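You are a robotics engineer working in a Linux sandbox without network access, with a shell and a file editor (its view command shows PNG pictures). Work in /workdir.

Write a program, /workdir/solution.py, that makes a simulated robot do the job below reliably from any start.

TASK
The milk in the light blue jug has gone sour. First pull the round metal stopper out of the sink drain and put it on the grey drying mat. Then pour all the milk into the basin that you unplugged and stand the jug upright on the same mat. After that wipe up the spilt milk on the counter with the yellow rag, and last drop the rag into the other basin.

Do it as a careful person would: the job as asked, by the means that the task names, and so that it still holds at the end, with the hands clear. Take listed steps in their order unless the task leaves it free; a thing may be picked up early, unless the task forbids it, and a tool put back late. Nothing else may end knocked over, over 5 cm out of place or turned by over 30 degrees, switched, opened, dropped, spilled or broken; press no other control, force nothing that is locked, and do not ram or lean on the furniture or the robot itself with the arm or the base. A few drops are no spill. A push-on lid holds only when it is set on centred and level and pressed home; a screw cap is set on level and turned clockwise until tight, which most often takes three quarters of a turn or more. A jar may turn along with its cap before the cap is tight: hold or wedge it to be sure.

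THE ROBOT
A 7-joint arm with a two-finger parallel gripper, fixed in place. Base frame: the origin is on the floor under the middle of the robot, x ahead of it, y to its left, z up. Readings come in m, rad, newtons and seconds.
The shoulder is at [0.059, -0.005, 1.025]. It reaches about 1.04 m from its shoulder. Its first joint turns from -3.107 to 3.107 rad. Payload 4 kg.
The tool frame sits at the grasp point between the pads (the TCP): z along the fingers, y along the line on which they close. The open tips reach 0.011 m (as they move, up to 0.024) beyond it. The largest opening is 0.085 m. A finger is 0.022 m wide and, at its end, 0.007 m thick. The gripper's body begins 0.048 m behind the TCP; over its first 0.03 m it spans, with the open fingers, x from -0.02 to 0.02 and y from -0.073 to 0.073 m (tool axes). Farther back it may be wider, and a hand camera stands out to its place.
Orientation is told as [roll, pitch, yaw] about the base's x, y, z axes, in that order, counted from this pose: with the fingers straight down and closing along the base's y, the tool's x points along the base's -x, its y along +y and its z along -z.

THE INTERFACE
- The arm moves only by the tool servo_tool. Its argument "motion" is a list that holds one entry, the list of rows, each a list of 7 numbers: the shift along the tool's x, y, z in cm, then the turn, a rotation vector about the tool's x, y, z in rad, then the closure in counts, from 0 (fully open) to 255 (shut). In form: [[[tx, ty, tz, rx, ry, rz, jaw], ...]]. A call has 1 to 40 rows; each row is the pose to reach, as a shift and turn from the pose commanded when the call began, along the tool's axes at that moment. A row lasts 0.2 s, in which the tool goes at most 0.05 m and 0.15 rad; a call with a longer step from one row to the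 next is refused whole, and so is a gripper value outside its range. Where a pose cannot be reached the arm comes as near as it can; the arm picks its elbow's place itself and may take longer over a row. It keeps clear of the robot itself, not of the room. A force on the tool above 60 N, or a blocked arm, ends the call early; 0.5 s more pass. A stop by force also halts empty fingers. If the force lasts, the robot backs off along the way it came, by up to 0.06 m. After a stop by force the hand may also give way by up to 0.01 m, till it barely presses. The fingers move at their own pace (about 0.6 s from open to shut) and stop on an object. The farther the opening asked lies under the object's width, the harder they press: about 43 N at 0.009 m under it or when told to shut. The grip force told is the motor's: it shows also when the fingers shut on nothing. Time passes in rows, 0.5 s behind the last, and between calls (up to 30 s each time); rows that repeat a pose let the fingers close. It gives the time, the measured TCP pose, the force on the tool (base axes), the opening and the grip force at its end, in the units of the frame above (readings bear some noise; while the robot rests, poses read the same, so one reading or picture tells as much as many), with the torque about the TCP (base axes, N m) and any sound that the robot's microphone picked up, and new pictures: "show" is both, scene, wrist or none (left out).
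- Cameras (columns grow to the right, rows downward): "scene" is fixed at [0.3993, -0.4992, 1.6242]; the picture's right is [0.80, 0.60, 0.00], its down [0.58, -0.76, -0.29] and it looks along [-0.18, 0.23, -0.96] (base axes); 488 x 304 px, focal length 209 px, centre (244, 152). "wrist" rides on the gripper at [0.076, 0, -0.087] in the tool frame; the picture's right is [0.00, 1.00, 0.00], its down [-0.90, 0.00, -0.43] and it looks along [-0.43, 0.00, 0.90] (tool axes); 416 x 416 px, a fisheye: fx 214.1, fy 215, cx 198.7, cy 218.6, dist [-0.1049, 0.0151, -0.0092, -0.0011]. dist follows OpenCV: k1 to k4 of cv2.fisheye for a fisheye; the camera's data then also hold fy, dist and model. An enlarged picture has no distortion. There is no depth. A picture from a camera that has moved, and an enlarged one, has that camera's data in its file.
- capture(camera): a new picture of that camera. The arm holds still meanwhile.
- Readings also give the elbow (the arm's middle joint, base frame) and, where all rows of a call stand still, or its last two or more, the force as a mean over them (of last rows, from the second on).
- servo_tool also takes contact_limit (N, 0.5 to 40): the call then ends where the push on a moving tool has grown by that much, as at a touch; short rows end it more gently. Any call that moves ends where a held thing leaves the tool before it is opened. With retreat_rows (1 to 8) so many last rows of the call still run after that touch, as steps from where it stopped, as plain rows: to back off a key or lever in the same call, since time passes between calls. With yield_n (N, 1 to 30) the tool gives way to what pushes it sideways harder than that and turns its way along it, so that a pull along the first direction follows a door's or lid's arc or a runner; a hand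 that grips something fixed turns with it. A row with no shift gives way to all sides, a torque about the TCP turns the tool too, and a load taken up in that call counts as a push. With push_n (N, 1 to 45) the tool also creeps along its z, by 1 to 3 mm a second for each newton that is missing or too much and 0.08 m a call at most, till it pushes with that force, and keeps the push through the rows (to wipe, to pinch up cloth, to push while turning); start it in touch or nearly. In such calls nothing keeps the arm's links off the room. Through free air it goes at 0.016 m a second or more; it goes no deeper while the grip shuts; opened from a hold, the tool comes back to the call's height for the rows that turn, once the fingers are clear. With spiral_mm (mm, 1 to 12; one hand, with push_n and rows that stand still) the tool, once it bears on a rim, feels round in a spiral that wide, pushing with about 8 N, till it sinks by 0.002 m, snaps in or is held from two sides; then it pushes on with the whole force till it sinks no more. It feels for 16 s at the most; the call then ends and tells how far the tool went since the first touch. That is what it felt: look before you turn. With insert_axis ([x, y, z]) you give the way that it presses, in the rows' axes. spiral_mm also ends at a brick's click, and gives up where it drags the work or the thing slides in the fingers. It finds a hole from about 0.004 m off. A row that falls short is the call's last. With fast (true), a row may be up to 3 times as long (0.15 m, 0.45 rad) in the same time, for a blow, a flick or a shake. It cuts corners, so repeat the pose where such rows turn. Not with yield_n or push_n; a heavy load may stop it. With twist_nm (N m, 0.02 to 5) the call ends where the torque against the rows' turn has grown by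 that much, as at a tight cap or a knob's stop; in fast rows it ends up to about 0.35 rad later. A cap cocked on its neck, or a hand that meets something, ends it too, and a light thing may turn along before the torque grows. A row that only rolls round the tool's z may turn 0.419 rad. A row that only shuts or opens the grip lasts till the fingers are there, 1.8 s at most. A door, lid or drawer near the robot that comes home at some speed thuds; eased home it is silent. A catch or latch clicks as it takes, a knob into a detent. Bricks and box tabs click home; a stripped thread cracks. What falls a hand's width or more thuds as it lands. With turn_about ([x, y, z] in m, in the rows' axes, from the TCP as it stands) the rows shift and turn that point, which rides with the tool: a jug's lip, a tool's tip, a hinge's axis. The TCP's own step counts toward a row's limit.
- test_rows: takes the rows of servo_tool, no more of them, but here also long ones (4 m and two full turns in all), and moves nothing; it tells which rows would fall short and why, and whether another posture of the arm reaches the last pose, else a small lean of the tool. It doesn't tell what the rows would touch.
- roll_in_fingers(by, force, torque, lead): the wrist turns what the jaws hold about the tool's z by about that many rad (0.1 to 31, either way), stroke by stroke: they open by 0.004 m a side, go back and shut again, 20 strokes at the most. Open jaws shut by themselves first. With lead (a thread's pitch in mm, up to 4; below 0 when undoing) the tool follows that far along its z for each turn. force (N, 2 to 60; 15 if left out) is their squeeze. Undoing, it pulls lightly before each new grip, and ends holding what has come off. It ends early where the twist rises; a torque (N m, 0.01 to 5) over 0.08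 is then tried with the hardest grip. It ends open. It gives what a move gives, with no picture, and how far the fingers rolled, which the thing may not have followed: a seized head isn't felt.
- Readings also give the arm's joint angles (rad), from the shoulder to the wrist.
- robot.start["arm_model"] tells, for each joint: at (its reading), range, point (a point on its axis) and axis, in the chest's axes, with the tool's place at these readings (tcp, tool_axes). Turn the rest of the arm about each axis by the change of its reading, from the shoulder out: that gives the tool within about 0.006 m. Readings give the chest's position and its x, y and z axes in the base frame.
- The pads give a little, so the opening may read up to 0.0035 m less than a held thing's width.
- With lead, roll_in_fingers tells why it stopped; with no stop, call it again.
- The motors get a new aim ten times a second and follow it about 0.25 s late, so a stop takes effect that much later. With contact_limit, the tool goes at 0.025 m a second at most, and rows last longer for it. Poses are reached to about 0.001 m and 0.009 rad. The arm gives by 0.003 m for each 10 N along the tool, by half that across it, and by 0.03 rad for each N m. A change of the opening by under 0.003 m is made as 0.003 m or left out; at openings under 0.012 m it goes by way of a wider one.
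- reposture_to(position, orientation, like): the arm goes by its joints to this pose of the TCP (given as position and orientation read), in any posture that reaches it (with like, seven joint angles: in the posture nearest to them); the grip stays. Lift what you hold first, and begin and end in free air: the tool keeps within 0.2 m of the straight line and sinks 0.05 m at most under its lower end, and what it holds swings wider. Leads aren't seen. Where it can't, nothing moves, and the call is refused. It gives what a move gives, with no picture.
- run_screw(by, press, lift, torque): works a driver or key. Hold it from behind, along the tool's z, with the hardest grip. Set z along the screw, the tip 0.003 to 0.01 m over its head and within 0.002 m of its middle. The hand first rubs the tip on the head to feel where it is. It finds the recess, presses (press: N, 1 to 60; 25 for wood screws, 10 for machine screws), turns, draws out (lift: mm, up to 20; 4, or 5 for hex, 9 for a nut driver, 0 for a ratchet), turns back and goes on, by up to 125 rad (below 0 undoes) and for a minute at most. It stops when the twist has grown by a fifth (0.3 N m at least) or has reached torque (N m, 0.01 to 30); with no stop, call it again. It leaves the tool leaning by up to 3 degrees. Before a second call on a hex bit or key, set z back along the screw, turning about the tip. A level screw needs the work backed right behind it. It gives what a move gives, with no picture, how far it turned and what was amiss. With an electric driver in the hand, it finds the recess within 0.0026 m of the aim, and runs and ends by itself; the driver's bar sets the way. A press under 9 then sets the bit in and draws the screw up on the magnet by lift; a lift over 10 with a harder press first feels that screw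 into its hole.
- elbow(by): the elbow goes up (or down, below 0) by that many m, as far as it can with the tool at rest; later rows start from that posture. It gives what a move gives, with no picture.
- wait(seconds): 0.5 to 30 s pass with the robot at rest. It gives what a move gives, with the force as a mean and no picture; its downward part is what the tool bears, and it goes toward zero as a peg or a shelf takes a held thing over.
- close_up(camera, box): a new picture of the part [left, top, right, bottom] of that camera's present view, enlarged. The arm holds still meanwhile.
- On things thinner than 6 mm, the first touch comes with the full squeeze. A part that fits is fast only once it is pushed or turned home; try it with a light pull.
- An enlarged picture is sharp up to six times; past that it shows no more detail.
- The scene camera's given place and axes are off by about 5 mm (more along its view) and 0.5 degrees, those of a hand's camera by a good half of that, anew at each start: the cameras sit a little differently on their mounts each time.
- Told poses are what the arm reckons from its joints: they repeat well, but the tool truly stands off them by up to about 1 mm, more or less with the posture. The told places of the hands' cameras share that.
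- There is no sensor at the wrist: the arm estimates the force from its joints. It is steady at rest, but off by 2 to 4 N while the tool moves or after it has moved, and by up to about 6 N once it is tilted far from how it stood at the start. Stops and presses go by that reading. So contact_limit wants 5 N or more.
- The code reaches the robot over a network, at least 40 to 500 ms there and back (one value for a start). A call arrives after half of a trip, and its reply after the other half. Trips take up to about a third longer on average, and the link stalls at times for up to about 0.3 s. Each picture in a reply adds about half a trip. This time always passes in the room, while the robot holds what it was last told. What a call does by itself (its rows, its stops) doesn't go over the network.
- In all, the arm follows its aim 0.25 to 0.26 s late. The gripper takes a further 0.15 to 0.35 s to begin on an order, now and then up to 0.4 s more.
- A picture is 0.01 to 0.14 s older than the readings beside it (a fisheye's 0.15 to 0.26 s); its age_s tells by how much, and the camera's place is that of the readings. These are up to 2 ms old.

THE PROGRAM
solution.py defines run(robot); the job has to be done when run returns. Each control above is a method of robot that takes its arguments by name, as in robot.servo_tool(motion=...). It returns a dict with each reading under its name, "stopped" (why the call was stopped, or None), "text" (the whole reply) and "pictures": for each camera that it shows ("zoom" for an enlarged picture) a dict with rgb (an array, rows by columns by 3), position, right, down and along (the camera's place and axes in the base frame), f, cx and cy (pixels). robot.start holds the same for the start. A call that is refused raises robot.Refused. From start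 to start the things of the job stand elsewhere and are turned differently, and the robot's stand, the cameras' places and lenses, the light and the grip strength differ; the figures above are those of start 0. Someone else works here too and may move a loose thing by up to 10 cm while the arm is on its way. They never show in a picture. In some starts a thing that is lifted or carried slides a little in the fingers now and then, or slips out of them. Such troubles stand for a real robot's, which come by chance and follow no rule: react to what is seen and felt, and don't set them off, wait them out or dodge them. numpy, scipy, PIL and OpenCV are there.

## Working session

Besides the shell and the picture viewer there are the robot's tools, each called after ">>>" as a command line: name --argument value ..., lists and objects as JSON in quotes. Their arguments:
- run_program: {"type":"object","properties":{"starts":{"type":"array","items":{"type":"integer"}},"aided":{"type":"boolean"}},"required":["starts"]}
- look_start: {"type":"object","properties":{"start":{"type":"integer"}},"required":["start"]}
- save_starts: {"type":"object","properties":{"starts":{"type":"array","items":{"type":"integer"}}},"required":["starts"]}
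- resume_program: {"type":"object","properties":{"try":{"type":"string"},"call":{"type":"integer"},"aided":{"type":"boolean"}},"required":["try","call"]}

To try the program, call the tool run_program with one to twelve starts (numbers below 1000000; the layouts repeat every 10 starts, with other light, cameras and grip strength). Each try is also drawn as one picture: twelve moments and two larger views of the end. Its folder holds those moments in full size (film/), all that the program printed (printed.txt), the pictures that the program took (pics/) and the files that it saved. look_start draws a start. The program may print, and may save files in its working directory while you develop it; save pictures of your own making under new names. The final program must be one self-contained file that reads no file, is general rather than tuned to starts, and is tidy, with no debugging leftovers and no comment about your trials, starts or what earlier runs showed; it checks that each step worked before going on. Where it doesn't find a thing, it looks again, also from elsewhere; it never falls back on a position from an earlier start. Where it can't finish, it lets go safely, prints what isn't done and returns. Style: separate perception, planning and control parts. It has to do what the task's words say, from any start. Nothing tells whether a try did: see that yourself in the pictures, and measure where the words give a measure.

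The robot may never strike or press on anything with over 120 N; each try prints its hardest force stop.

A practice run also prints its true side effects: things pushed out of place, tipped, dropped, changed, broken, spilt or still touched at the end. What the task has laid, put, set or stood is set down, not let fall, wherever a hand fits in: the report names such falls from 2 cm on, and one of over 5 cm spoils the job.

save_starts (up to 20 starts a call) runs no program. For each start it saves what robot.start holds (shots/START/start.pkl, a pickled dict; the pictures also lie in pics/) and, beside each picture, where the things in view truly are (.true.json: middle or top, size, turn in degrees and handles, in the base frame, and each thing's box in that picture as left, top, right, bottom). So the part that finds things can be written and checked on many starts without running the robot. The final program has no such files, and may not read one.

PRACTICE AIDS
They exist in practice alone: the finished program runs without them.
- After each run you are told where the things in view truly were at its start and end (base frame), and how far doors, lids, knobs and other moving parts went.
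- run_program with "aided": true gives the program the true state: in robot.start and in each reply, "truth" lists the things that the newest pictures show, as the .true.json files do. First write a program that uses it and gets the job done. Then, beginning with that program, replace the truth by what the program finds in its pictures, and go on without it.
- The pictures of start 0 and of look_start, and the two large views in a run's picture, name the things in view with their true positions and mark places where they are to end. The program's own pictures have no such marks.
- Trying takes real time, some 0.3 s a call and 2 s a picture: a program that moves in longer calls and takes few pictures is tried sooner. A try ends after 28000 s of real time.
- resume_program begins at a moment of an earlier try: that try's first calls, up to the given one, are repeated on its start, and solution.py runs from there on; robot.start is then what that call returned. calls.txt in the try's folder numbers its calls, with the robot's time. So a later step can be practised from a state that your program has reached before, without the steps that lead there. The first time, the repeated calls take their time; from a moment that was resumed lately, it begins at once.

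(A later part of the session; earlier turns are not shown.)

View /workdir/v/a.png

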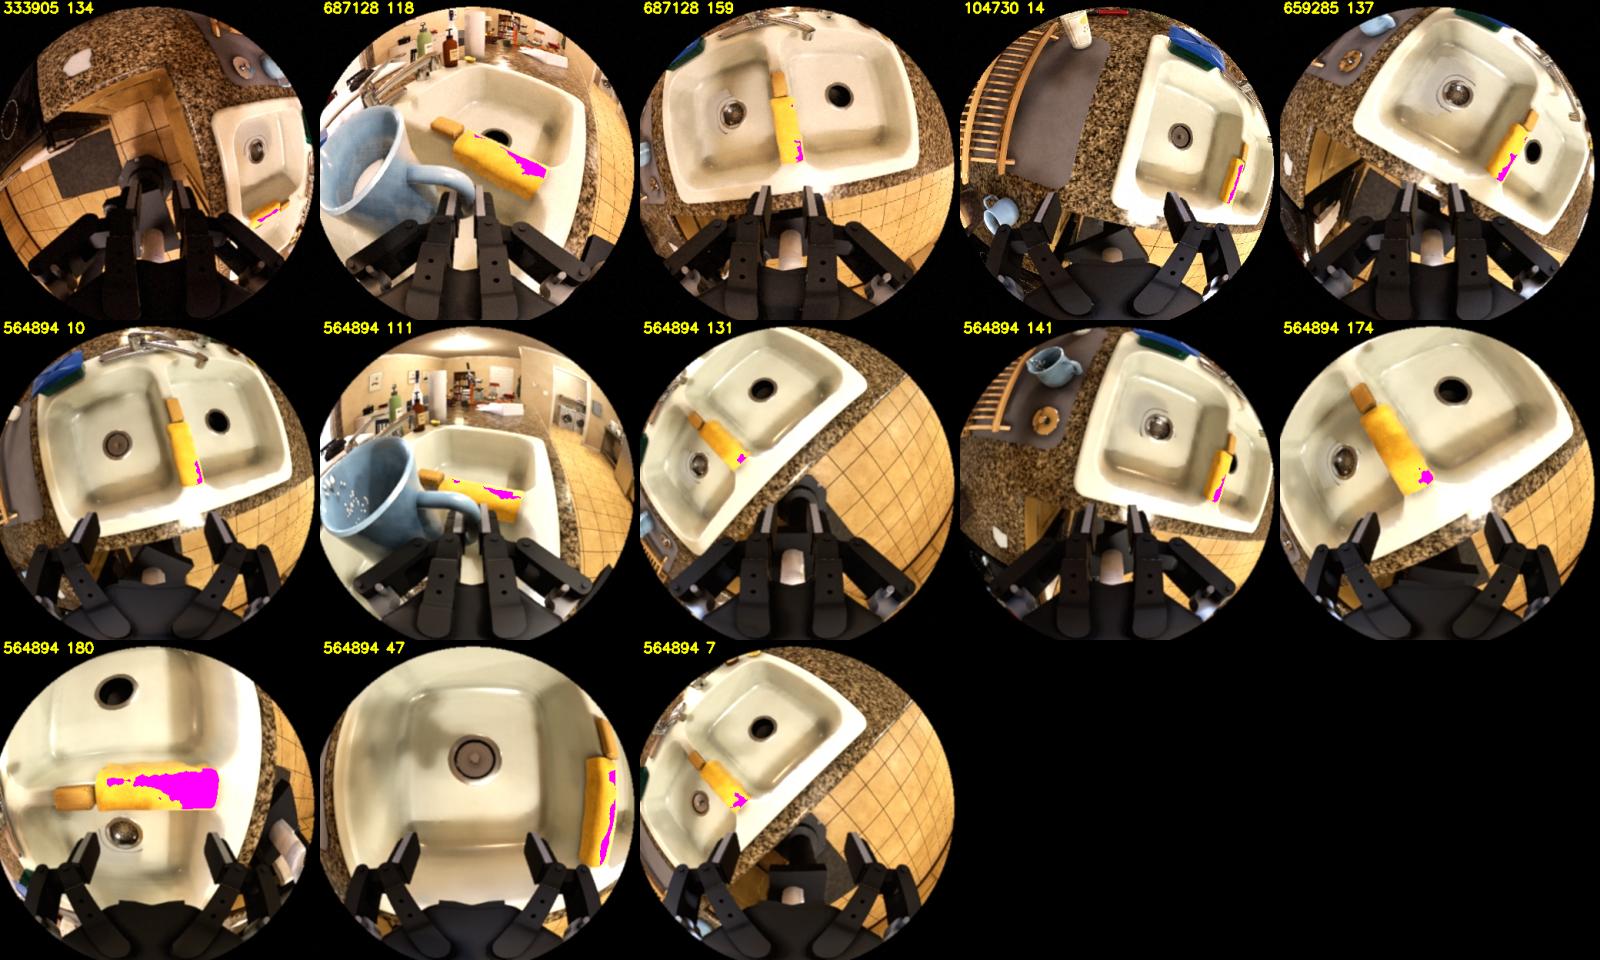

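```bash
cd /workdir; sed -n 1,420p solution.py
```

```text
"""Unplug the sink, pour the sour milk away, wipe the counter and drop the rag in the other basin.

The file has three parts. Perception finds the things in wrist-camera pictures, planning turns
what was found into tool poses, and control moves the arm and checks every step.
Lengths are in metres and angles in radians, in the robot's base frame.
"""
import contextlib
import itertools
import math
from collections import namedtuple
from math import radians

import cv2
import numpy as np
from scipy import ndimage, optimize, spatial
from scipy.spatial.transform import Rotation

UP = np.array([0.0, 0.0, 1.0])
FINGERS_DOWN = np.diag([-1.0, 1.0, -1.0])

# Shapes of the things that are handled.
DRAIN_RADIUS = 0.044
STOPPER_RADIUS = 0.0385
STOPPER_HEIGHT = 0.032
STOPPER_SEAT = 0.019  # how deep it sits in the drain
KNOB_WIDTH = 0.021
JUG_HEIGHT = 0.119
JUG_WALL = ((0.004, 0.040), (0.015, 0.0445), (0.03, 0.046), (0.05, 0.0445), (0.07, 0.0415),
            (0.085, 0.0405), (0.1, 0.0412), (0.11, 0.0423), (JUG_HEIGHT, 0.0436))  # height, radius
JUG_LIP = np.array([-0.058, 0.0, JUG_HEIGHT])  # jug frame: x towards the handle, origin under the axis
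HANDLE_PATH = ((0.046, 0.096), (0.06, 0.096), (0.069, 0.093), (0.073, 0.085), (0.073, 0.042),
               (0.069, 0.031), (0.06, 0.026), (0.05, 0.025))  # x, z
HANDLE_BAR = np.array([0.073, 0.0, 0.059])  # low on the straight part, which leaves room for the jug to slide
HANDLE_WIDTH = 0.011
MAT_THICKNESS = 0.004


class Pose(namedtuple('Pose', 'p R')):
    """A position and a rotation matrix."""

    def __matmul__(self, other):
        return Pose(self.p + self.R @ other.p, self.R @ other.R)

    def inverse(self):
        return Pose(-self.R.T @ self.p, self.R.T)

    def apply(self, points):
        return np.asarray(points, float) @ self.R.T + self.p

    def shifted(self, by):
        return Pose(self.p + by, self.R)

    @property
    def yaw(self):
        return bearing(self.R[:, 0])

    @property
    def tilt(self):
        return math.acos(min(1.0, self.R[2, 2]))


class Setback(Exception):
    """Something did not go as planned."""


def turn(vector):
    return Rotation.from_rotvec(np.asarray(vector, float)).as_matrix()


def turn_vector(matrix):
    return Rotation.from_matrix(matrix).as_rotvec()


def heading(angle):
    return np.array([math.cos(angle), math.sin(angle), 0.0])


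def bearing(vector):
    return math.atan2(vector[1], vector[0])


def wrap(angle):
    return (angle + math.pi) % (2 * math.pi) - math.pi


def at_height(point, z):
    return np.array([point[0], point[1], z])


def apart(a, b):
    """Horizontal distance."""
    return math.hypot(a[0] - b[0], a[1] - b[1])


def upright(point, yaw=0.0):
    return Pose(np.asarray(point, float), turn(UP * yaw))


def placing(axes, offset, point):
    """The pose with these axes that brings an offset in its own frame to a point."""
    return Pose(point - axes @ offset, axes)


# --------------------------------------------------------------------------------------------------
# Perception
# --------------------------------------------------------------------------------------------------

class Camera:
    """A fisheye or pinhole camera at a known pose."""

    def __init__(self, picture):
        axes = np.array([picture[k] for k in ('right', 'down', 'along')], float).T
        self.pose = Pose(np.array(picture['position'], float), turn(turn_vector(axes)))
        self.focal = np.array([picture['f'], picture.get('fy', picture['f'])], float)
        self.centre = np.array([picture['cx'], picture['cy']], float) - 0.5
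        self.dist = picture['dist'] if picture.get('model') == 'fisheye' else None
        self.shape = picture['rgb'].shape[:2]

    def _distort(self, angle):
        square = angle * angle
        k = self.dist
        return angle * (1 + square * (k[0] + square * (k[1] + square * (k[2] + square * k[3]))))

    def project(self, points):
        local = (np.asarray(points, float) - self.pose.p) @ self.pose.R
        off = np.hypot(local[..., 0], local[..., 1]) + 1e-9
        angle = np.minimum(np.arctan2(off, local[..., 2]), 1.35)
        radius = np.tan(angle) if self.dist is None else self._distort(angle)
        return self.centre + self.focal * local[..., :2] * (radius / off)[..., None]

    def rays(self, pixels):
        flat = (np.asarray(pixels, float) - self.centre) / self.focal
        radius = np.hypot(flat[..., 0], flat[..., 1]) + 1e-9
        if self.dist is None:
            angle = np.arctan(radius)
        else:
            table = np.linspace(0, 1.35, 300)
            angle = np.interp(radius, self._distort(table), table)
        across = flat * (np.sin(angle) / radius)[..., None]
        return np.concatenate([across, np.cos(angle)[..., None]], -1) @ self.pose.R.T

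    def on_plane(self, pixels, z):
        rays = self.rays(pixels)
        return self.pose.p + rays * ((z - self.pose.p[2]) / np.minimum(rays[..., 2:], -0.05))


def hand_parts(opening):
    """Convex pieces of the gripper, as points in the tool frame."""
    gap, reach = opening / 2, 0.014 * math.sqrt(max(0.0, 1 - opening / 0.086))
    tip, root = (gap + 0.004, 0.007 + reach), (gap + 0.007, -0.027 + reach)
    knee, knuckle, hinge = (gap + 0.02, -0.042 + reach), (0.054 + 0.25 * gap, -0.08), (0.012, -0.07)
    links = ((tip, root, 0.007), (root, knee, 0.01), (knee, knuckle, 0.01), (root, hinge, 0.012),
             ((0.0, -0.09), knuckle, 0.012))
    parts = [np.array([(x, y, z) for x in (-0.022, 0.034) for y in (-0.04, 0.04) for z in (-0.066, -0.08)])]
    for side, (a, b, thick) in itertools.product((-1, 1), links):
        parts.append(np.array([(x, side * (y + dy), z + dz) for y, z in (a, b) for x in (-0.013, 0.014)
                               for dy in (-thick, thick) for dz in (-0.004, 0.004)]))
    return parts


class View(Camera):
    """A wrist picture, with the pixels that show the room rather than the hand or the lens rim."""

    def __init__(self, picture, tool, opening, white=(1.0, 1.0, 1.0)):
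        super().__init__(picture)
        self.raw = picture['rgb'].astype(np.float32)
        rows, columns = np.indices(self.shape)
        off_axis = self.rays(np.dstack([columns, rows])) @ self.pose.R[:, 2]
        usable = (off_axis > math.cos(radians(58))).astype(np.uint8)
        for part in hand_parts(opening):
            hull = cv2.convexHull(self.project(tool.apply(part)).astype(np.int32))
            cv2.fillConvexPoly(usable, hull, 0)
        self.usable = usable.astype(np.float32)
        self.balance(white)

    def balance(self, white):
        self.rgb = self.raw / np.float32(white)

    def sample(self, image, points):
        """Values of an image of this view at a two-dimensional array of room points."""
        pixels = self.project(points).astype(np.float32)
        return cv2.remap(image, pixels[..., 0], pixels[..., 1], cv2.INTER_LINEAR)

    def top_down(self, grid):
        """The picture as it lies on a grid, and the cells that it shows."""
        both = self.sample(np.dstack([self.rgb, self.usable]), grid.points)
        return both[..., :3], both[..., 3] > 0.99


class Grid:
    """Square cells on a level plane."""

    def __init__(self, centre, half, cell, yaw=0.0):
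        self.cell = cell
        steps = np.arange(-round(half / cell), round(half / cell) + 1) * cell
        x, y = np.meshgrid(steps, steps, indexing='ij')
        self.points = upright(centre, yaw).apply(np.dstack([x, y, 0 * x]))

    def best(self, scores):
        return self.points[np.unravel_index(np.argmax(scores), scores.shape)]

    def distances(self, point):
        return np.linalg.norm((self.points - point)[..., :2], axis=-1)

    def distances_to(self, points):
        return spatial.cKDTree(points).query(self.points)[0]

    def clearance(self, mask):
        """How far inside a mask each cell lies."""
        return cv2.distanceTransform(mask.astype(np.uint8), cv2.DIST_L2, 5) * self.cell


def blur(image, sigma):
    return cv2.GaussianBlur(image.astype(np.float32), (0, 0), sigma)


def disc(radius):
    size = 2 * max(1, round(radius)) + 1
    return cv2.getStructuringElement(cv2.MORPH_ELLIPSE, (size, size))


def morph(mask, operation, radius):
    return cv2.morphologyEx(mask.astype(np.uint8), operation, disc(radius)) > 0


def border(mask, near, far):
    """The band of pixels from near to far outside a mask."""
    distance = cv2.distanceTransform((~mask).astype(np.uint8), cv2.DIST_L2, 3)
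    return (distance > near) & (distance <= far)


def blobs(mask, least=1):
    """Connected parts of a mask, the largest first."""
    count, labels, stats, _ = cv2.connectedComponentsWithStats(mask.astype(np.uint8))
    areas = stats[:, cv2.CC_STAT_AREA]
    return [labels == i for i in sorted(range(1, count), key=lambda i: -areas[i]) if areas[i] >= least]


def pixels_of(mask):
    return np.argwhere(mask)[:, ::-1].astype(float)


def brightness(rgb):
    return rgb.mean(-1) + 4.0


def tint(rgb, sigma=1.0):
    """Logarithms of red over green and of blue over green."""
    log = np.log(blur(rgb, sigma) + 6.0)
    return log[..., 0] - log[..., 1], log[..., 2] - log[..., 1]


def grain(rgb, sigma):
    """Local strength of fine texture."""
    log = np.log(brightness(rgb) + 6.0)
    return blur(np.abs(blur(log, 0.35 * sigma) - blur(log, sigma)), sigma)


def meeting_point(origins, directions):
    """The point nearest to some rays."""
    across = [np.eye(3) - np.outer(d, d) for d in directions]
    return np.linalg.lstsq(sum(across), sum(a @ o for a, o in zip(across, origins)), rcond=None)[0]


def stone_pattern(view, grid):
    rgb, seen = view.top_down(grid)
    log = np.log(brightness(rgb))
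    return blur(log, 0.8) - blur(log, 0.01 / grid.cell), seen


def between(a, b, z, cell):
    """A grid at a height under the middle of two views."""
    return Grid(at_height((a.pose.p + b.pose.p) / 2, z), 0.3, cell)


def rough_counter_height(views):
    """The height at which the stone's pattern lines up between neighbouring views."""
    def agreement(z):
        total = 0.0
        for a, b in zip(views, views[1:]):
            grid = between(a, b, z, 0.005)
            (first, seen_a), (second, seen_b) = stone_pattern(a, grid), stone_pattern(b, grid)
            match = blur(first * second, 5) / np.sqrt(blur(first ** 2, 5) * blur(second ** 2, 5) + 2e-6)
            total += np.sum(np.maximum(match - 0.5, 0)[seen_a & seen_b])
        return total

    top = min(view.pose.p[2] for view in views)
    return float(max(np.arange(top - 0.54, top - 0.24, 0.006), key=agreement))


def stoniest_place(views, counter):
    """The place under that view which has the most patterned stone near it."""
    def amount(view):
        pattern, seen = stone_pattern(view, Grid(at_height(view.pose.p, counter), 0.2, 0.004))
        return np.median(np.abs(pattern[seen]))

    return at_height(max(views, key=amount).pose.p, counter)


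def stone_matches(a, b, z, half=12, search=9):
    """Pairs of rays, in the axes of two cameras, that meet the same bit of the stone."""
    grid = between(a, b, z, 0.002)
    (first, seen_a), (second, seen_b) = stone_pattern(a, grid), stone_pattern(b, grid)
    size = half + search
    usable = ndimage.minimum_filter(seen_a, 2 * half + 1) & ndimage.minimum_filter(seen_b, 2 * size + 1)
    pairs = []
    for i, j in itertools.product(range(size, len(first) - size, 2 * half - 6), repeat=2):
        patch = first[i - half:i + half + 1, j - half:j + half + 1]
        if not usable[i, j] or patch.std() < 0.05:
            continue
        match = cv2.matchTemplate(second[i - size:i + size + 1, j - size:j + size + 1], patch, cv2.TM_CCOEFF_NORMED)
        u, v = np.unravel_index(np.argmax(match), match.shape)
        rival = np.max(match[np.hypot(*(np.indices(match.shape) - [[[u]], [[v]]])) > 4])
        if match[u, v] > max(0.6, rival + 0.2) and 0 < min(u, v) and max(u, v) < 2 * search:
            peak = [0.5 * (m[0] - m[2]) / (m[0] - 2 * m[1] + m[2] - 1e-9)
                    for m in (match[u - 1:u + 2, v], match[u, v - 1:v + 2])]
            shift = grid.cell * np.array([u - search + peak[0], v - search + peak[1], 0])
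            point = grid.points[i, j]
            pairs.append(((point - a.pose.p) @ a.pose.R, (point + shift - b.pose.p) @ b.pose.R))
    return pairs


def calibrate(views, counter):
    """How the camera really sits on its mount, and the counter's height, from matches on the stone."""
    matches = [(a, b, np.array(stone_matches(a, b, counter))) for a, b in itertools.combinations(views, 2)
               if apart(a.pose.p, b.pose.p) < 0.35]
    matches = [match for match in matches if len(match[2]) >= 4]
    spread = np.array([0.004] * 3 + [0.005] * 3 + [0.03])

    def misfit(x):
        def landing(view, rays):
            pose = view.pose @ Pose(x[:3], turn(x[3:6]))
            rays = rays @ pose.R.T
            return pose.p[:2] + rays[:, :2] * (counter + x[6] - pose.p[2]) / rays[:, 2:]

        gaps = [(landing(a, rays[:, 0]) - landing(b, rays[:, 1])).ravel() for a, b, rays in matches]
        return np.concatenate(gaps + [0.001 * x / spread])

    x = 0 * spread
    for scale in (0.004, 0.0008):
        x = optimize.least_squares(misfit, x, loss='cauchy', f_scale=scale, x_scale=spread).x
    return Pose(x[:3], turn(x[3:6])), counter + x[6]


def circle_scores(view, grid, radius):
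    """For each cell, how complete the edge of a level circle of this radius round it is."""
    rgb, seen = view.top_down(grid)
    log = blur(np.log(brightness(rgb) + 10), 1.0)
    slope = np.gradient(log, axis=0) + 1j * np.gradient(log, axis=1)
    direction = morph(seen, cv2.MORPH_ERODE, 3) * slope ** 2 / (np.abs(slope) ** 2 + 0.02 ** 2)
    steps = np.arange(-round(radius / grid.cell) - 3, round(radius / grid.cell) + 4)
    offset = steps[:, None] + 1j * steps[None, :]
    ring = np.exp(-(np.abs(offset) - radius / grid.cell) ** 2 / 1.5)
    kernel = ring / ring.sum() * np.exp(2j * np.angle(offset))
    return sum(cv2.filter2D(np.float32(part(direction)), -1, np.float32(part(kernel)),
                            borderType=cv2.BORDER_CONSTANT) for part in (np.real, np.imag))


Spot = namedtuple('Spot', 'view ray width shine white')
Drain = namedtuple('Drain', 'point roundness shine white')


def dark_spots(view):
    """Round dark spots in plain bright surroundings, with their angular width and the colour round them."""
    grey = blur(brightness(view.raw), 0.8)
    ground = cv2.morphologyEx(grey, cv2.MORPH_CLOSE, disc(24))
    dark = ndimage.binary_fill_holes(morph(grey < 0.55 * ground, cv2.MORPH_CLOSE, 1))
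    spots = []
    for blob in blobs(morph(dark, cv2.MORPH_OPEN, 4), 100):
        if blob.sum() > 2000 or view.usable[blob].min() < 1:
            continue
        ring = border(blob, 6, 11) & (view.usable > 0)
        pixels = pixels_of(blob)
        short, long = 4 * np.sqrt(np.linalg.eigvalsh(np.cov(pixels.T)))
        if ring.sum() < 100 or short < 0.5 * long or blob.sum() < 0.9 * math.pi * short * long / 4:
            continue
        colour = np.median(view.raw[ring], 0) + 1
        level = np.median(grey[ring])
        if np.percentile(grey[ring], 20) > 0.6 * level and colour.min() > 0.5 * colour.max() and level > 50:
            rays = view.rays(pixels)
            ray = rays.mean(0) / np.linalg.norm(rays.mean(0))
            width = 4 * math.sqrt(np.linalg.eigvalsh(np.cov(rays.T))[-1])
            spots.append(Spot(view, ray, width, np.percentile(grey[blob], 60) / level, colour / colour[1]))
    return spots


def find_drains(views, counter):
    """The two roundest dark spots of a drain's size that several views place below the counter."""
    spots = [spot for view in views for spot in dark_spots(view)]

    def shows(spot, point):
        sight = point - spot.view.pose.p
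        return np.linalg.norm(np.cross(sight, spot.ray)) < 0.02 and 0.065 < spot.width * np.linalg.norm(sight) < 0.135

    def meeting(group):
        return meeting_point([spot.view.pose.p for spot in group], [spot.ray for spot in group])

    found = []
    for pair in itertools.combinations(spots, 2):
        point = meeting(pair)
        group = [spot for spot in spots if shows(spot, point)]
        if 0.09 < counter - point[2] < 0.28 and len({id(spot.view) for spot in group}) > 1:
            grid = Grid(meeting(group), DRAIN_RADIUS + 0.016, 0.002)
            scores = [circle_scores(spot.view, grid, DRAIN_RADIUS).max() for spot in group]
            found.append(Drain(meeting(group), sum(sorted(scores)[-2:]) / 2,
                               np.median([spot.shine for spot in group]),
                               np.median([spot.white for spot in group], 0)))
    drains = []
    for drain in sorted(found, key=lambda drain: -drain.roundness):
        if drain.roundness > 0.6 and all(apart(drain.point, other.point) > 0.25 for other in drains):
            drains.append(drain)
    return drains[:2]


def find_stopper(view, guess, search, least=0.55, apart_from=None):
    """The stopper's middle near a guess, as a round edge with a round knob over it, if it scores enough."""
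    half = search + STOPPER_RADIUS + 0.005
    grid = Grid(guess, half, 0.001)
    rim = circle_scores(view, Grid(guess - UP * STOPPER_HEIGHT / 4, half, 0.001), STOPPER_RADIUS)
    knob = circle_scores(view, Grid(guess + UP * STOPPER_HEIGHT / 2, half, 0.001), KNOB_WIDTH / 2)
```

```bash
cd /workdir; python dev/lint.py; sed -n 420,780p solution.py
```

```text
long [] trailing []
once ['run']
undefined set()
files []
    knob = circle_scores(view, Grid(guess + UP * STOPPER_HEIGHT / 2, half, 0.001), KNOB_WIDTH / 2)
    near_rim, near_knob = ndimage.maximum_filter(rim, 5), ndimage.maximum_filter(knob, 7)
    score = (2 * near_rim + near_knob) / 3 * (near_knob > 0.27)
    if apart_from is not None:
        score *= grid.distances(view.on_plane(view.project(apart_from), guess[2])) > 0.03
    if score.max() < least:
        return None
    return grid.best(np.where(score > 0.95 * score.max(), rim + knob, -1))


def find_stopper_anywhere(view, near, drain, top):
    """The stopper up at a top level, on the basin's floor, or in the drain, whose strainer looks rather like it."""
    for z in (top, drain[2] + STOPPER_SEAT):
        found = find_stopper(view, at_height(near, z), 0.2, apart_from=drain)
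        if found is not None:
            return found
    return find_stopper(view, drain, 0.02, least=0.69)


def surface_votes(views, grid, test):
    """For each cell, how many views show it and how many of these pass a test on (rgb, stone)."""
    shown, passed = np.zeros((2, *grid.points.shape[:2]), int)
    for view in views:
        rgb, seen = view.top_down(grid)
        sight = grid.points - view.pose.p
        seen &= np.hypot(sight[..., 0], sight[..., 1]) < -1.4 * sight[..., 2]
        red, blue = tint(rgb, 0.006 / grid.cell)
        stone = seen & (grain(rgb, 0.008 / grid.cell) > 0.03) & (blue < red - 0.2)
        if stone.sum() > 100:
            shown += seen
            passed += test(rgb, stone) & seen
    return shown, passed


def bare_stone(views, grid):
    """The cells of a grid where most views show bare stone."""
    shown, passed = surface_votes(views, grid, lambda rgb, stone: stone)
    return passed > 0.6 * shown


def mat_coloured(rgb, sigma):
    red, blue = tint(rgb, sigma)
    return (red + blue > 0.07) & (red - blue < 0.42) & (red > -0.03)


def find_mat(views, grid):
    """The cells of a grid where bare mat shows: a smooth, dull, purplish grey area in the stone."""
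    def is_mat(rgb, stone):
        light = blur(brightness(rgb), 0.005 / grid.cell) / np.median(brightness(rgb)[stone])
        smooth = grain(rgb, 0.008 / grid.cell) < 0.03
        return smooth & mat_coloured(rgb, 0.005 / grid.cell) & (0.55 < light) & (light < 2.6)

    shown, passed = surface_votes(views, grid, is_mat)
    mask = (passed >= min(2, len(views))) & (passed >= 0.4 * shown)
    mask = morph(morph(mask, cv2.MORPH_CLOSE, 0.008 / grid.cell), cv2.MORPH_OPEN, 0.025 / grid.cell)
    found = blobs(mask, 0.02 / grid.cell ** 2)
    return morph(found[0], cv2.MORPH_DILATE, 0.008 / grid.cell) if found else None


def shows_mat_round(view, point):
    """Whether a view shows mostly mat round the stopper at a point."""
    grid = Grid(point, STOPPER_RADIUS + 0.025, 0.002)
    rgb, seen = view.top_down(grid)
    ring = seen & (np.abs(grid.distances(point) - STOPPER_RADIUS - 0.016) < 0.003)
    return ring.any() and mat_coloured(rgb, 1.5)[ring].mean() > 0.5


def white_patches(views, grid, least, where=True):
    """Masks of the patches that are much whiter than the stone in most views, the largest first."""
    def is_white(rgb, stone):
        red, blue = tint(rgb, 0.002 / grid.cell)
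        light = blur(brightness(rgb), 0.002 / grid.cell) / np.median(brightness(rgb)[stone])
        return morph((light > 1.7) & (red - blue < 0.22) & (blue - red < 0.4), cv2.MORPH_OPEN, 0.004 / grid.cell)

    shown, passed = surface_votes(views, grid, is_white)
    return blobs((passed >= 2) & (passed >= 0.55 * shown) & where, least / grid.cell ** 2)


def fresh_puddles(views, grid, stone):
    """Points of the white patches where the stone was bare before, without their fringe, which may abut things."""
    depths = [grid.clearance(patch) for patch in white_patches(views, grid, 10e-4, stone)]
    return [grid.points[depth >= min(0.025, depth.max())] for depth in depths if depth.max() > 0.018]


def find_spill(views, grid, puddles):
    """Points of the largest compact white patch with bare stone all round it, leaving known puddles aside, or None."""
    shown, stony = surface_votes(views, grid, lambda rgb, stone: stone)
    elsewhere = np.all([grid.distances_to(puddle) > 0.04 for puddle in puddles], 0)
    for patch in white_patches(views, grid, 10e-4, elsewhere):
        around = border(patch, 0.015 / grid.cell, 0.04 / grid.cell) & elsewhere
        short, long = np.sqrt(np.linalg.eigvalsh(np.cov(pixels_of(patch).T)))
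        if stony[around].sum() > 0.8 * shown[around].sum() and long < 3 * short:
            return grid.points[patch]
    return None


def milk_left(views, spill):
    """Points of the white patches on or next to a spill that two views agree on, as glints do not."""
    grid = Grid(spill.mean(0), 0.15, 0.002)
    near = grid.distances_to(spill) < 0.025
    return [grid.points[patch & near] for patch in white_patches(views, grid, 1e-4) if near[patch].mean() > 0.5]


def yellow_mask(view):
    """One in strongly yellow patches, else zero; wood and tiles are redder or paler."""
    red, blue = tint(view.rgb)
    reddest = -blue * np.interp(blue, [-1.05, -0.85], [0.37, 0.3])  # shaded folds are deeper and redder
    greenish = (red < -0.05) & (blur(view.raw[..., 0], 1.0) < 240)  # overexposed red reads too low
    yellow = (blue < -0.55) & (red < reddest) & ~greenish & (brightness(view.rgb) > 45) & (view.usable > 0)
    patches = blobs(morph(morph(yellow, cv2.MORPH_CLOSE, 1), cv2.MORPH_OPEN, 2), 120)
    return sum((patch for patch in patches if np.median(blue[patch]) < -0.68), np.zeros(view.shape, np.float32))


def darkening(before, after, spill):
    """How much more the place of a spill darkened than the stone round it, between two views from one place."""
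    grid = Grid(spill.mean(0), 0.16, 0.002)
    distance, clear, logs = grid.distances_to(spill), True, []
    for view in (before, after):
        rgb, seen = view.top_down(grid)
        rag = view.sample(yellow_mask(view), grid.points) > 0
        clear = clear & seen & ~morph(rag, cv2.MORPH_DILATE, 0.015 / grid.cell)
        logs.append(np.log(blur(rgb[..., 2], 1.0) + 6.0))
    change = blur((logs[0] - logs[1]) * clear, 3.0) / np.maximum(blur(clear, 3.0), 0.1)
    inside, around = change[clear & (distance < 0.01)], change[clear & (abs(distance - 0.05) < 0.02)]
    return np.percentile(inside, 80) - np.percentile(around, 70) if inside.size and around.size else 0.0


def find_rag(views, counter):
    """Points on top of the rag, from yellow patches that agree between views on a level near the counter."""
    masks = [yellow_mask(view) for view in views]
    best, best_score = None, 0
    middle = np.mean([view.pose.p for view in views], 0)
    for z in counter + np.arange(-0.19, 0.05, 0.01):
        grid = Grid(at_height(middle, z), 0.9, 0.008)
        shown = yellow = 0
        for view, mask in zip(views, masks):
            steep = grid.distances(view.pose.p) * (counter - z) < 0.11 * (view.pose.p[2] - z)  # sees into a basin
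            shown = shown + steep * view.sample(view.usable, grid.points)
            yellow = yellow + steep * view.sample(mask, grid.points)
        for blob in blobs((yellow > 1.5) & (yellow > 0.55 * shown), 0.002 / grid.cell ** 2)[:1]:
            halo = morph(blob, cv2.MORPH_DILATE, 6)
            score = np.sum(yellow[blob] ** 2) / np.sum((yellow * shown)[halo])
            if score > best_score:
                best, best_score = grid.points[blob], score
    return best


def shows_rag(view, point):
    """Whether a view shows the rag at a point."""
    return view.sample(yellow_mask(view), Grid(point, 0.012, 0.003).points).mean() > 0.7


def jug_mesh():
    """Corner points (faces x 4 x 3) of the jug's body and of its handle, in the jug frame."""
    def faces(net):
        return np.stack([net[:-1, :-1], net[:-1, 1:], net[1:, 1:], net[1:, :-1]], 2).reshape(-1, 4, 3)

    angles = np.linspace(-math.pi, math.pi, 61)
    heights, radii = np.array(JUG_WALL).T[..., None]
    spout = np.clip(1 - (math.pi - np.abs(angles)) / radians(38), 0, 1) ** 1.4
    radii = radii + (-JUG_LIP[0] - radii[-1]) * spout * np.clip((heights - 0.07) / (JUG_HEIGHT - 0.07), 0, 1) ** 2
    wall = np.dstack([radii * np.cos(angles), radii * np.sin(angles), heights + 0 * angles])
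    wall = np.concatenate([wall, wall[-1:] * UP])
    path = np.array([(x, 0.0, z) for x, z in HANDLE_PATH])
    outward = np.cross(np.gradient(path, axis=0), [0, 1, 0])
    outward /= np.linalg.norm(outward, axis=1, keepdims=True)
    around = np.linspace(0, 2 * math.pi, 11)[:, None]
    tube = path[:, None] + HANDLE_WIDTH / 2 * (outward[:, None] * np.cos(around) + np.sin(around) * [0, 1, 0])
    return faces(wall), faces(tube)


JUG_BODY, JUG_HANDLE = jug_mesh()
JUG_MESH = np.concatenate([JUG_BODY, JUG_HANDLE])
JugFit = namedtuple('JugFit', 'pose quality')


def blueness(view):
    rgb = blur(view.rgb, 1.0)
    return (rgb[..., 2] - rgb[..., 0]) / (rgb[..., 2] + rgb[..., 0] + 40)


def jug_candidates(views, centre, half, counter, count=3):
    """Places on the counter over which the views show a light blue ring of the jug's size."""
    grid = Grid(at_height(centre, counter + JUG_HEIGHT), half, 0.004)
    steps = np.arange(-18, 19) * grid.cell
    distance = np.hypot(*np.meshgrid(steps, steps))
    rim, outside = np.float32(abs(distance - 0.04) < 0.004), np.float32(abs(distance - 0.06) < 0.008)
    total, weight = np.zeros((2, *grid.points.shape[:2]))
    for view in views:
        blue = blueness(view)
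        light_blue = view.sample(np.clip(blue - 0.03, 0, 0.2) * (blue < 0.33) * view.usable, grid.points)
        seen = view.sample(view.usable, grid.points)
        share, around = (cv2.filter2D(seen, -1, k / k.sum()) for k in (rim, outside))
        total += cv2.filter2D(light_blue, -1, rim / rim.sum())
        total -= cv2.filter2D(light_blue, -1, outside / outside.sum()) * share / np.maximum(around, 0.3)
        weight += share
    score = total / (weight + 0.5)
    places = []
    while len(places) < count and score.max() > 0.008:
        places.append(at_height(grid.best(score), counter))
        score[grid.distances(places[-1]) < 0.06] = 0
    return places


def jug_outline(view, pose):
    """The jug's visible outline at a pose: pixels, outward normals and the jug points behind them."""
    corners = view.project(pose.apply(JUG_MESH))
    mask = np.zeros((2 * view.shape[0], 2 * view.shape[1]), np.uint8)
    for face in np.round((2 * corners + 0.5) * 8).astype(np.int32):
        cv2.fillConvexPoly(mask, face, 1, cv2.LINE_8, 3)
    soft = blur(cv2.resize(np.float32(mask), view.shape[::-1], interpolation=cv2.INTER_AREA), 1.2)
    edge = (soft > 0.5) & ~morph(soft > 0.5, cv2.MORPH_ERODE, 1) & morph(view.usable, cv2.MORPH_ERODE, 2)
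    edge[:3] = edge[-3:] = edge[:, :3] = edge[:, -3:] = False
    slope = np.dstack(np.gradient(soft)[::-1])[edge]
    steepness = np.maximum(np.linalg.norm(slope, axis=1, keepdims=True), 0.05)
    normals = -slope / steepness
    pixels = pixels_of(edge) + normals * ((soft[edge][:, None] - 0.5) / steepness - 0.25)
    nearest = spatial.cKDTree(corners.reshape(-1, 2)).query(pixels)[1]
    return pixels, normals, JUG_MESH.reshape(-1, 3)[nearest]


def blue_edges(blue, pixels, normals, reach, width):
    """Along each normal: the offset of the strongest step from blue to not blue, and its height."""
    offsets = np.arange(-reach - 3 * width, reach + 3 * width + 0.01, 0.5)
    line = np.float32(pixels[:, None] + normals[:, None] * offsets[:, None])
    profile = cv2.remap(blue, line[..., 0], line[..., 1], cv2.INTER_LINEAR, borderMode=cv2.BORDER_REPLICATE)
    step = -5 * width * ndimage.gaussian_filter1d(profile, 2 * width, axis=1, order=1)
    inside = ndimage.shift(ndimage.gaussian_filter1d(profile, width, axis=1), (0, 3 * width), order=0, mode='nearest')
    step *= np.clip((inside + 0.08) / 0.12, 0, 1)
    best = np.argmax(step * np.exp(-0.5 * (offsets / reach) ** 2) * (np.abs(offsets) <= reach), axis=1)
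    return offsets[best], step[np.arange(len(best)), best]


def refine_jug(view, pose, reaches, may_tilt=False):
    """Fit the jug's outline to the blue edges, searching within each reach in turn."""
    blue = blueness(view)
    middle = UP * JUG_HEIGHT * 0.7

    def changed(start, x):
        rotation = turn(np.r_[x[4:], x[3]] if may_tilt else UP * x[3]) @ start.R
        return Pose(start.apply(middle) + x[:3] - rotation @ middle, rotation)

    quality = 0.0
    for reach in reaches:
        scale = view.focal[0] / np.linalg.norm(pose.apply(middle) - view.pose.p)
        pixels, normals, points = jug_outline(view, pose)
        if len(pixels) < 0.12 * scale:
            return JugFit(pose, 0.0)
        offsets, steps = blue_edges(blue, pixels, normals, max(2.0, reach * scale), max(1.0, 0.0006 * scale))
        weights = np.clip(steps / 0.12, 0, 1) * (steps > 0.03)
        before = view.project(pose.apply(points))
        spread = np.array([0.01, 0.01, 0.004, 0.2, 0.1, 0.1][:6 if may_tilt else 4])

        def misfit(x):
            moved = view.project(changed(pose, x).apply(points)) - before
            return (np.sum(moved * normals, 1) - offsets) / scale

        x = optimize.least_squares(lambda x: np.r_[weights * misfit(x), 0.001 * x / spread], 0 * spread,
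                                   loss='cauchy', f_scale=0.15 * reach + 0.0002, x_scale=spread, max_nfev=15).x
        quality = float(np.mean((np.abs(misfit(x)) < 0.0012) & (steps > 0.04)))
        pose = changed(pose, x)
    return JugFit(pose, quality)


def fit_standing_jug(view, place):
    """The pose of a jug that stands near a place, with its handle in any direction."""
    blue = blur(blueness(view), 1.0)
    rim = refine_jug(view, upright(place, bearing(view.pose.p - place)), (0.012, 0.006)).pose
    marks = np.array([(x, 0, 0.098) for x in (0.056, 0.061, 0.066, 0.071)] + [(0.073, 0, 0.08), (0.073, 0, 0.06)]
                     + [(x, 0, JUG_HEIGHT) for x in (-0.049, -0.051, -0.053)] * 2)
    yaws = np.radians(np.arange(0, 360, 3))
    points = np.array([upright(rim.p, yaw).apply(marks) for yaw in yaws])
    seen = view.sample(view.usable, points)
    score = np.sum(view.sample(np.clip(blue, -0.1, 0.1), points) * seen, 1)
    score = ndimage.gaussian_filter1d(score, 1, mode='wrap') - ndimage.gaussian_filter1d(score, 7, mode='wrap')
    peaks = np.flatnonzero(score == ndimage.maximum_filter1d(score, 15, mode='wrap'))

    def best_fit(poses):
        return max((refine_jug(view, pose, (0.006, 0.004, 0.003)) for pose in poses), key=lambda fit: fit.quality)

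    jug = best_fit(upright(rim.p, yaws[i]) for i in sorted(peaks, key=lambda i: -score[i])[:3]).pose
    return best_fit(upright(jug.p, jug.yaw + flip) for flip in np.radians([0, 165, 180, 195]))  # handle or spout


def find_jug(view, place):
    """The pose of the jug if a view shows it standing near a place, or None."""
    fits = (fit_standing_jug(view, candidate) for candidate in jug_candidates([view], place, 0.16, place[2], count=2))
    return next((fit.pose for fit in fits if fit.quality > 0.5), None)


def fit_held_jug(view, jug, tool):
    """The pose of the jug in the fingers, given an expected one; it can slide down and swing two ways."""
    def swung(round_bar, between_pads, slide):
        swing = turn(radians(between_pads) * tool.R[:, 1]) @ turn(radians(round_bar) * jug.R[:, 2])
        return placing(swing @ jug.R, HANDLE_BAR + slide * UP, jug.apply(HANDLE_BAR))

    def overlap(pose):
        body = cv2.convexHull(view.project(pose.apply(JUG_BODY[::3, 0])).astype(np.int32))
        return evidence[cv2.fillConvexPoly(np.zeros(view.shape, np.uint8), body, 1) > 0].sum()

    def fit(pose):
        return refine_jug(view, pose, (0.012, 0.008, 0.006, 0.004, 0.003), may_tilt=True)

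    plain = fit(jug)
    if plain.quality > 0.6:
        return plain
    evidence = np.clip(blueness(view) - 0.03, -0.05, 0.05) * view.usable
    swings = itertools.product(range(-150, 151, 10), range(-70, 71, 10), (0, 0.01))
    likeliest = sorted((swung(*swing) for swing in swings), key=overlap)[-6:]
    return max([plain] + [fit(pose) for pose in likeliest], key=lambda found: found.quality)


def free_places(view, jug):
    """Places near a standing jug, seen from above, that have only bare stone or the jug itself round them."""
    grid = Grid(jug.p, 0.2, 0.004)
    itself = morph(view.sample(blueness(view), grid.points) > 0.03, cv2.MORPH_DILATE, 0.016 / grid.cell)
    itself = (itself & (grid.distances(jug.p) < 0.13)) | (grid.distances(jug.p) < 0.08)
    free = morph(bare_stone([view], grid) | itself, cv2.MORPH_CLOSE, 0.012 / grid.cell)
    roomy = (grid.clearance(free) > 0.07) & (grid.distances(jug.p) < 0.11)
    return grid.points[::5, ::5][roomy[::5, ::5]]


def holds_milk(view, jug):
    """Seen from above, milk is about as bright as the jug's inner rim; the bare bottom is much darker."""
    def level(radii, height):
        rings = [[radius * heading(angle) + UP * height for angle in np.arange(0, 6.28, 0.15)] for radius in radii]
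        return np.median(brightness(view.sample(view.rgb, jug.apply(rings))))

    return level((0.006, 0.012, 0.018, 0.024), 0.02) > 0.4 * level((0.04,), 0.112)


# --------------------------------------------------------------------------------------------------
# Planning
# --------------------------------------------------------------------------------------------------

WRIST_LENGTH = 0.31  # from the wrist's centre to the grasp point
WRIST_DISTANCE = 0.38  # from the first joint's axis; nearer than this the elbow can flip over
WRIST_REACH = 0.72  # from the shoulder, with the elbow still slightly bent
MAST, MAST_DISTANCE = np.array([-0.1, 0.14, 0.0]), 0.125  # in the chest's frame; the wrist cannot come nearer
CAMERA_PLACE = np.array([0.076, 0.0, -0.087])
SIGHT = np.array([-math.sin(radians(8)), 0.0, math.cos(radians(8))])  # passes clear of the fingers


def hand_axes(azimuth, pitch):
    """Tool axes with the fingers along an azimuth, pitched down, and the camera on top."""
    x = heading(azimuth) * math.sin(pitch) + UP * math.cos(pitch)
    z = heading(azimuth) * math.cos(pitch) - UP * math.sin(pitch)
    return np.column_stack([x, np.cross(z, x), z])


def gap(a, b):
    """Distance and angle between two poses."""
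    return np.linalg.norm(b.p - a.p), np.linalg.norm(turn_vector(a.R.T @ b.R))


def subdivide(start, poses, step, swing):
    """Straight moves from a start through the poses, in steps of limited length and angle."""
    rows = []
    for a, b in zip([start] + poses, poses):
        distance, angle = gap(a, b)
        count = max(1, math.ceil(max(distance / step, angle / swing) - 1e-6))
```

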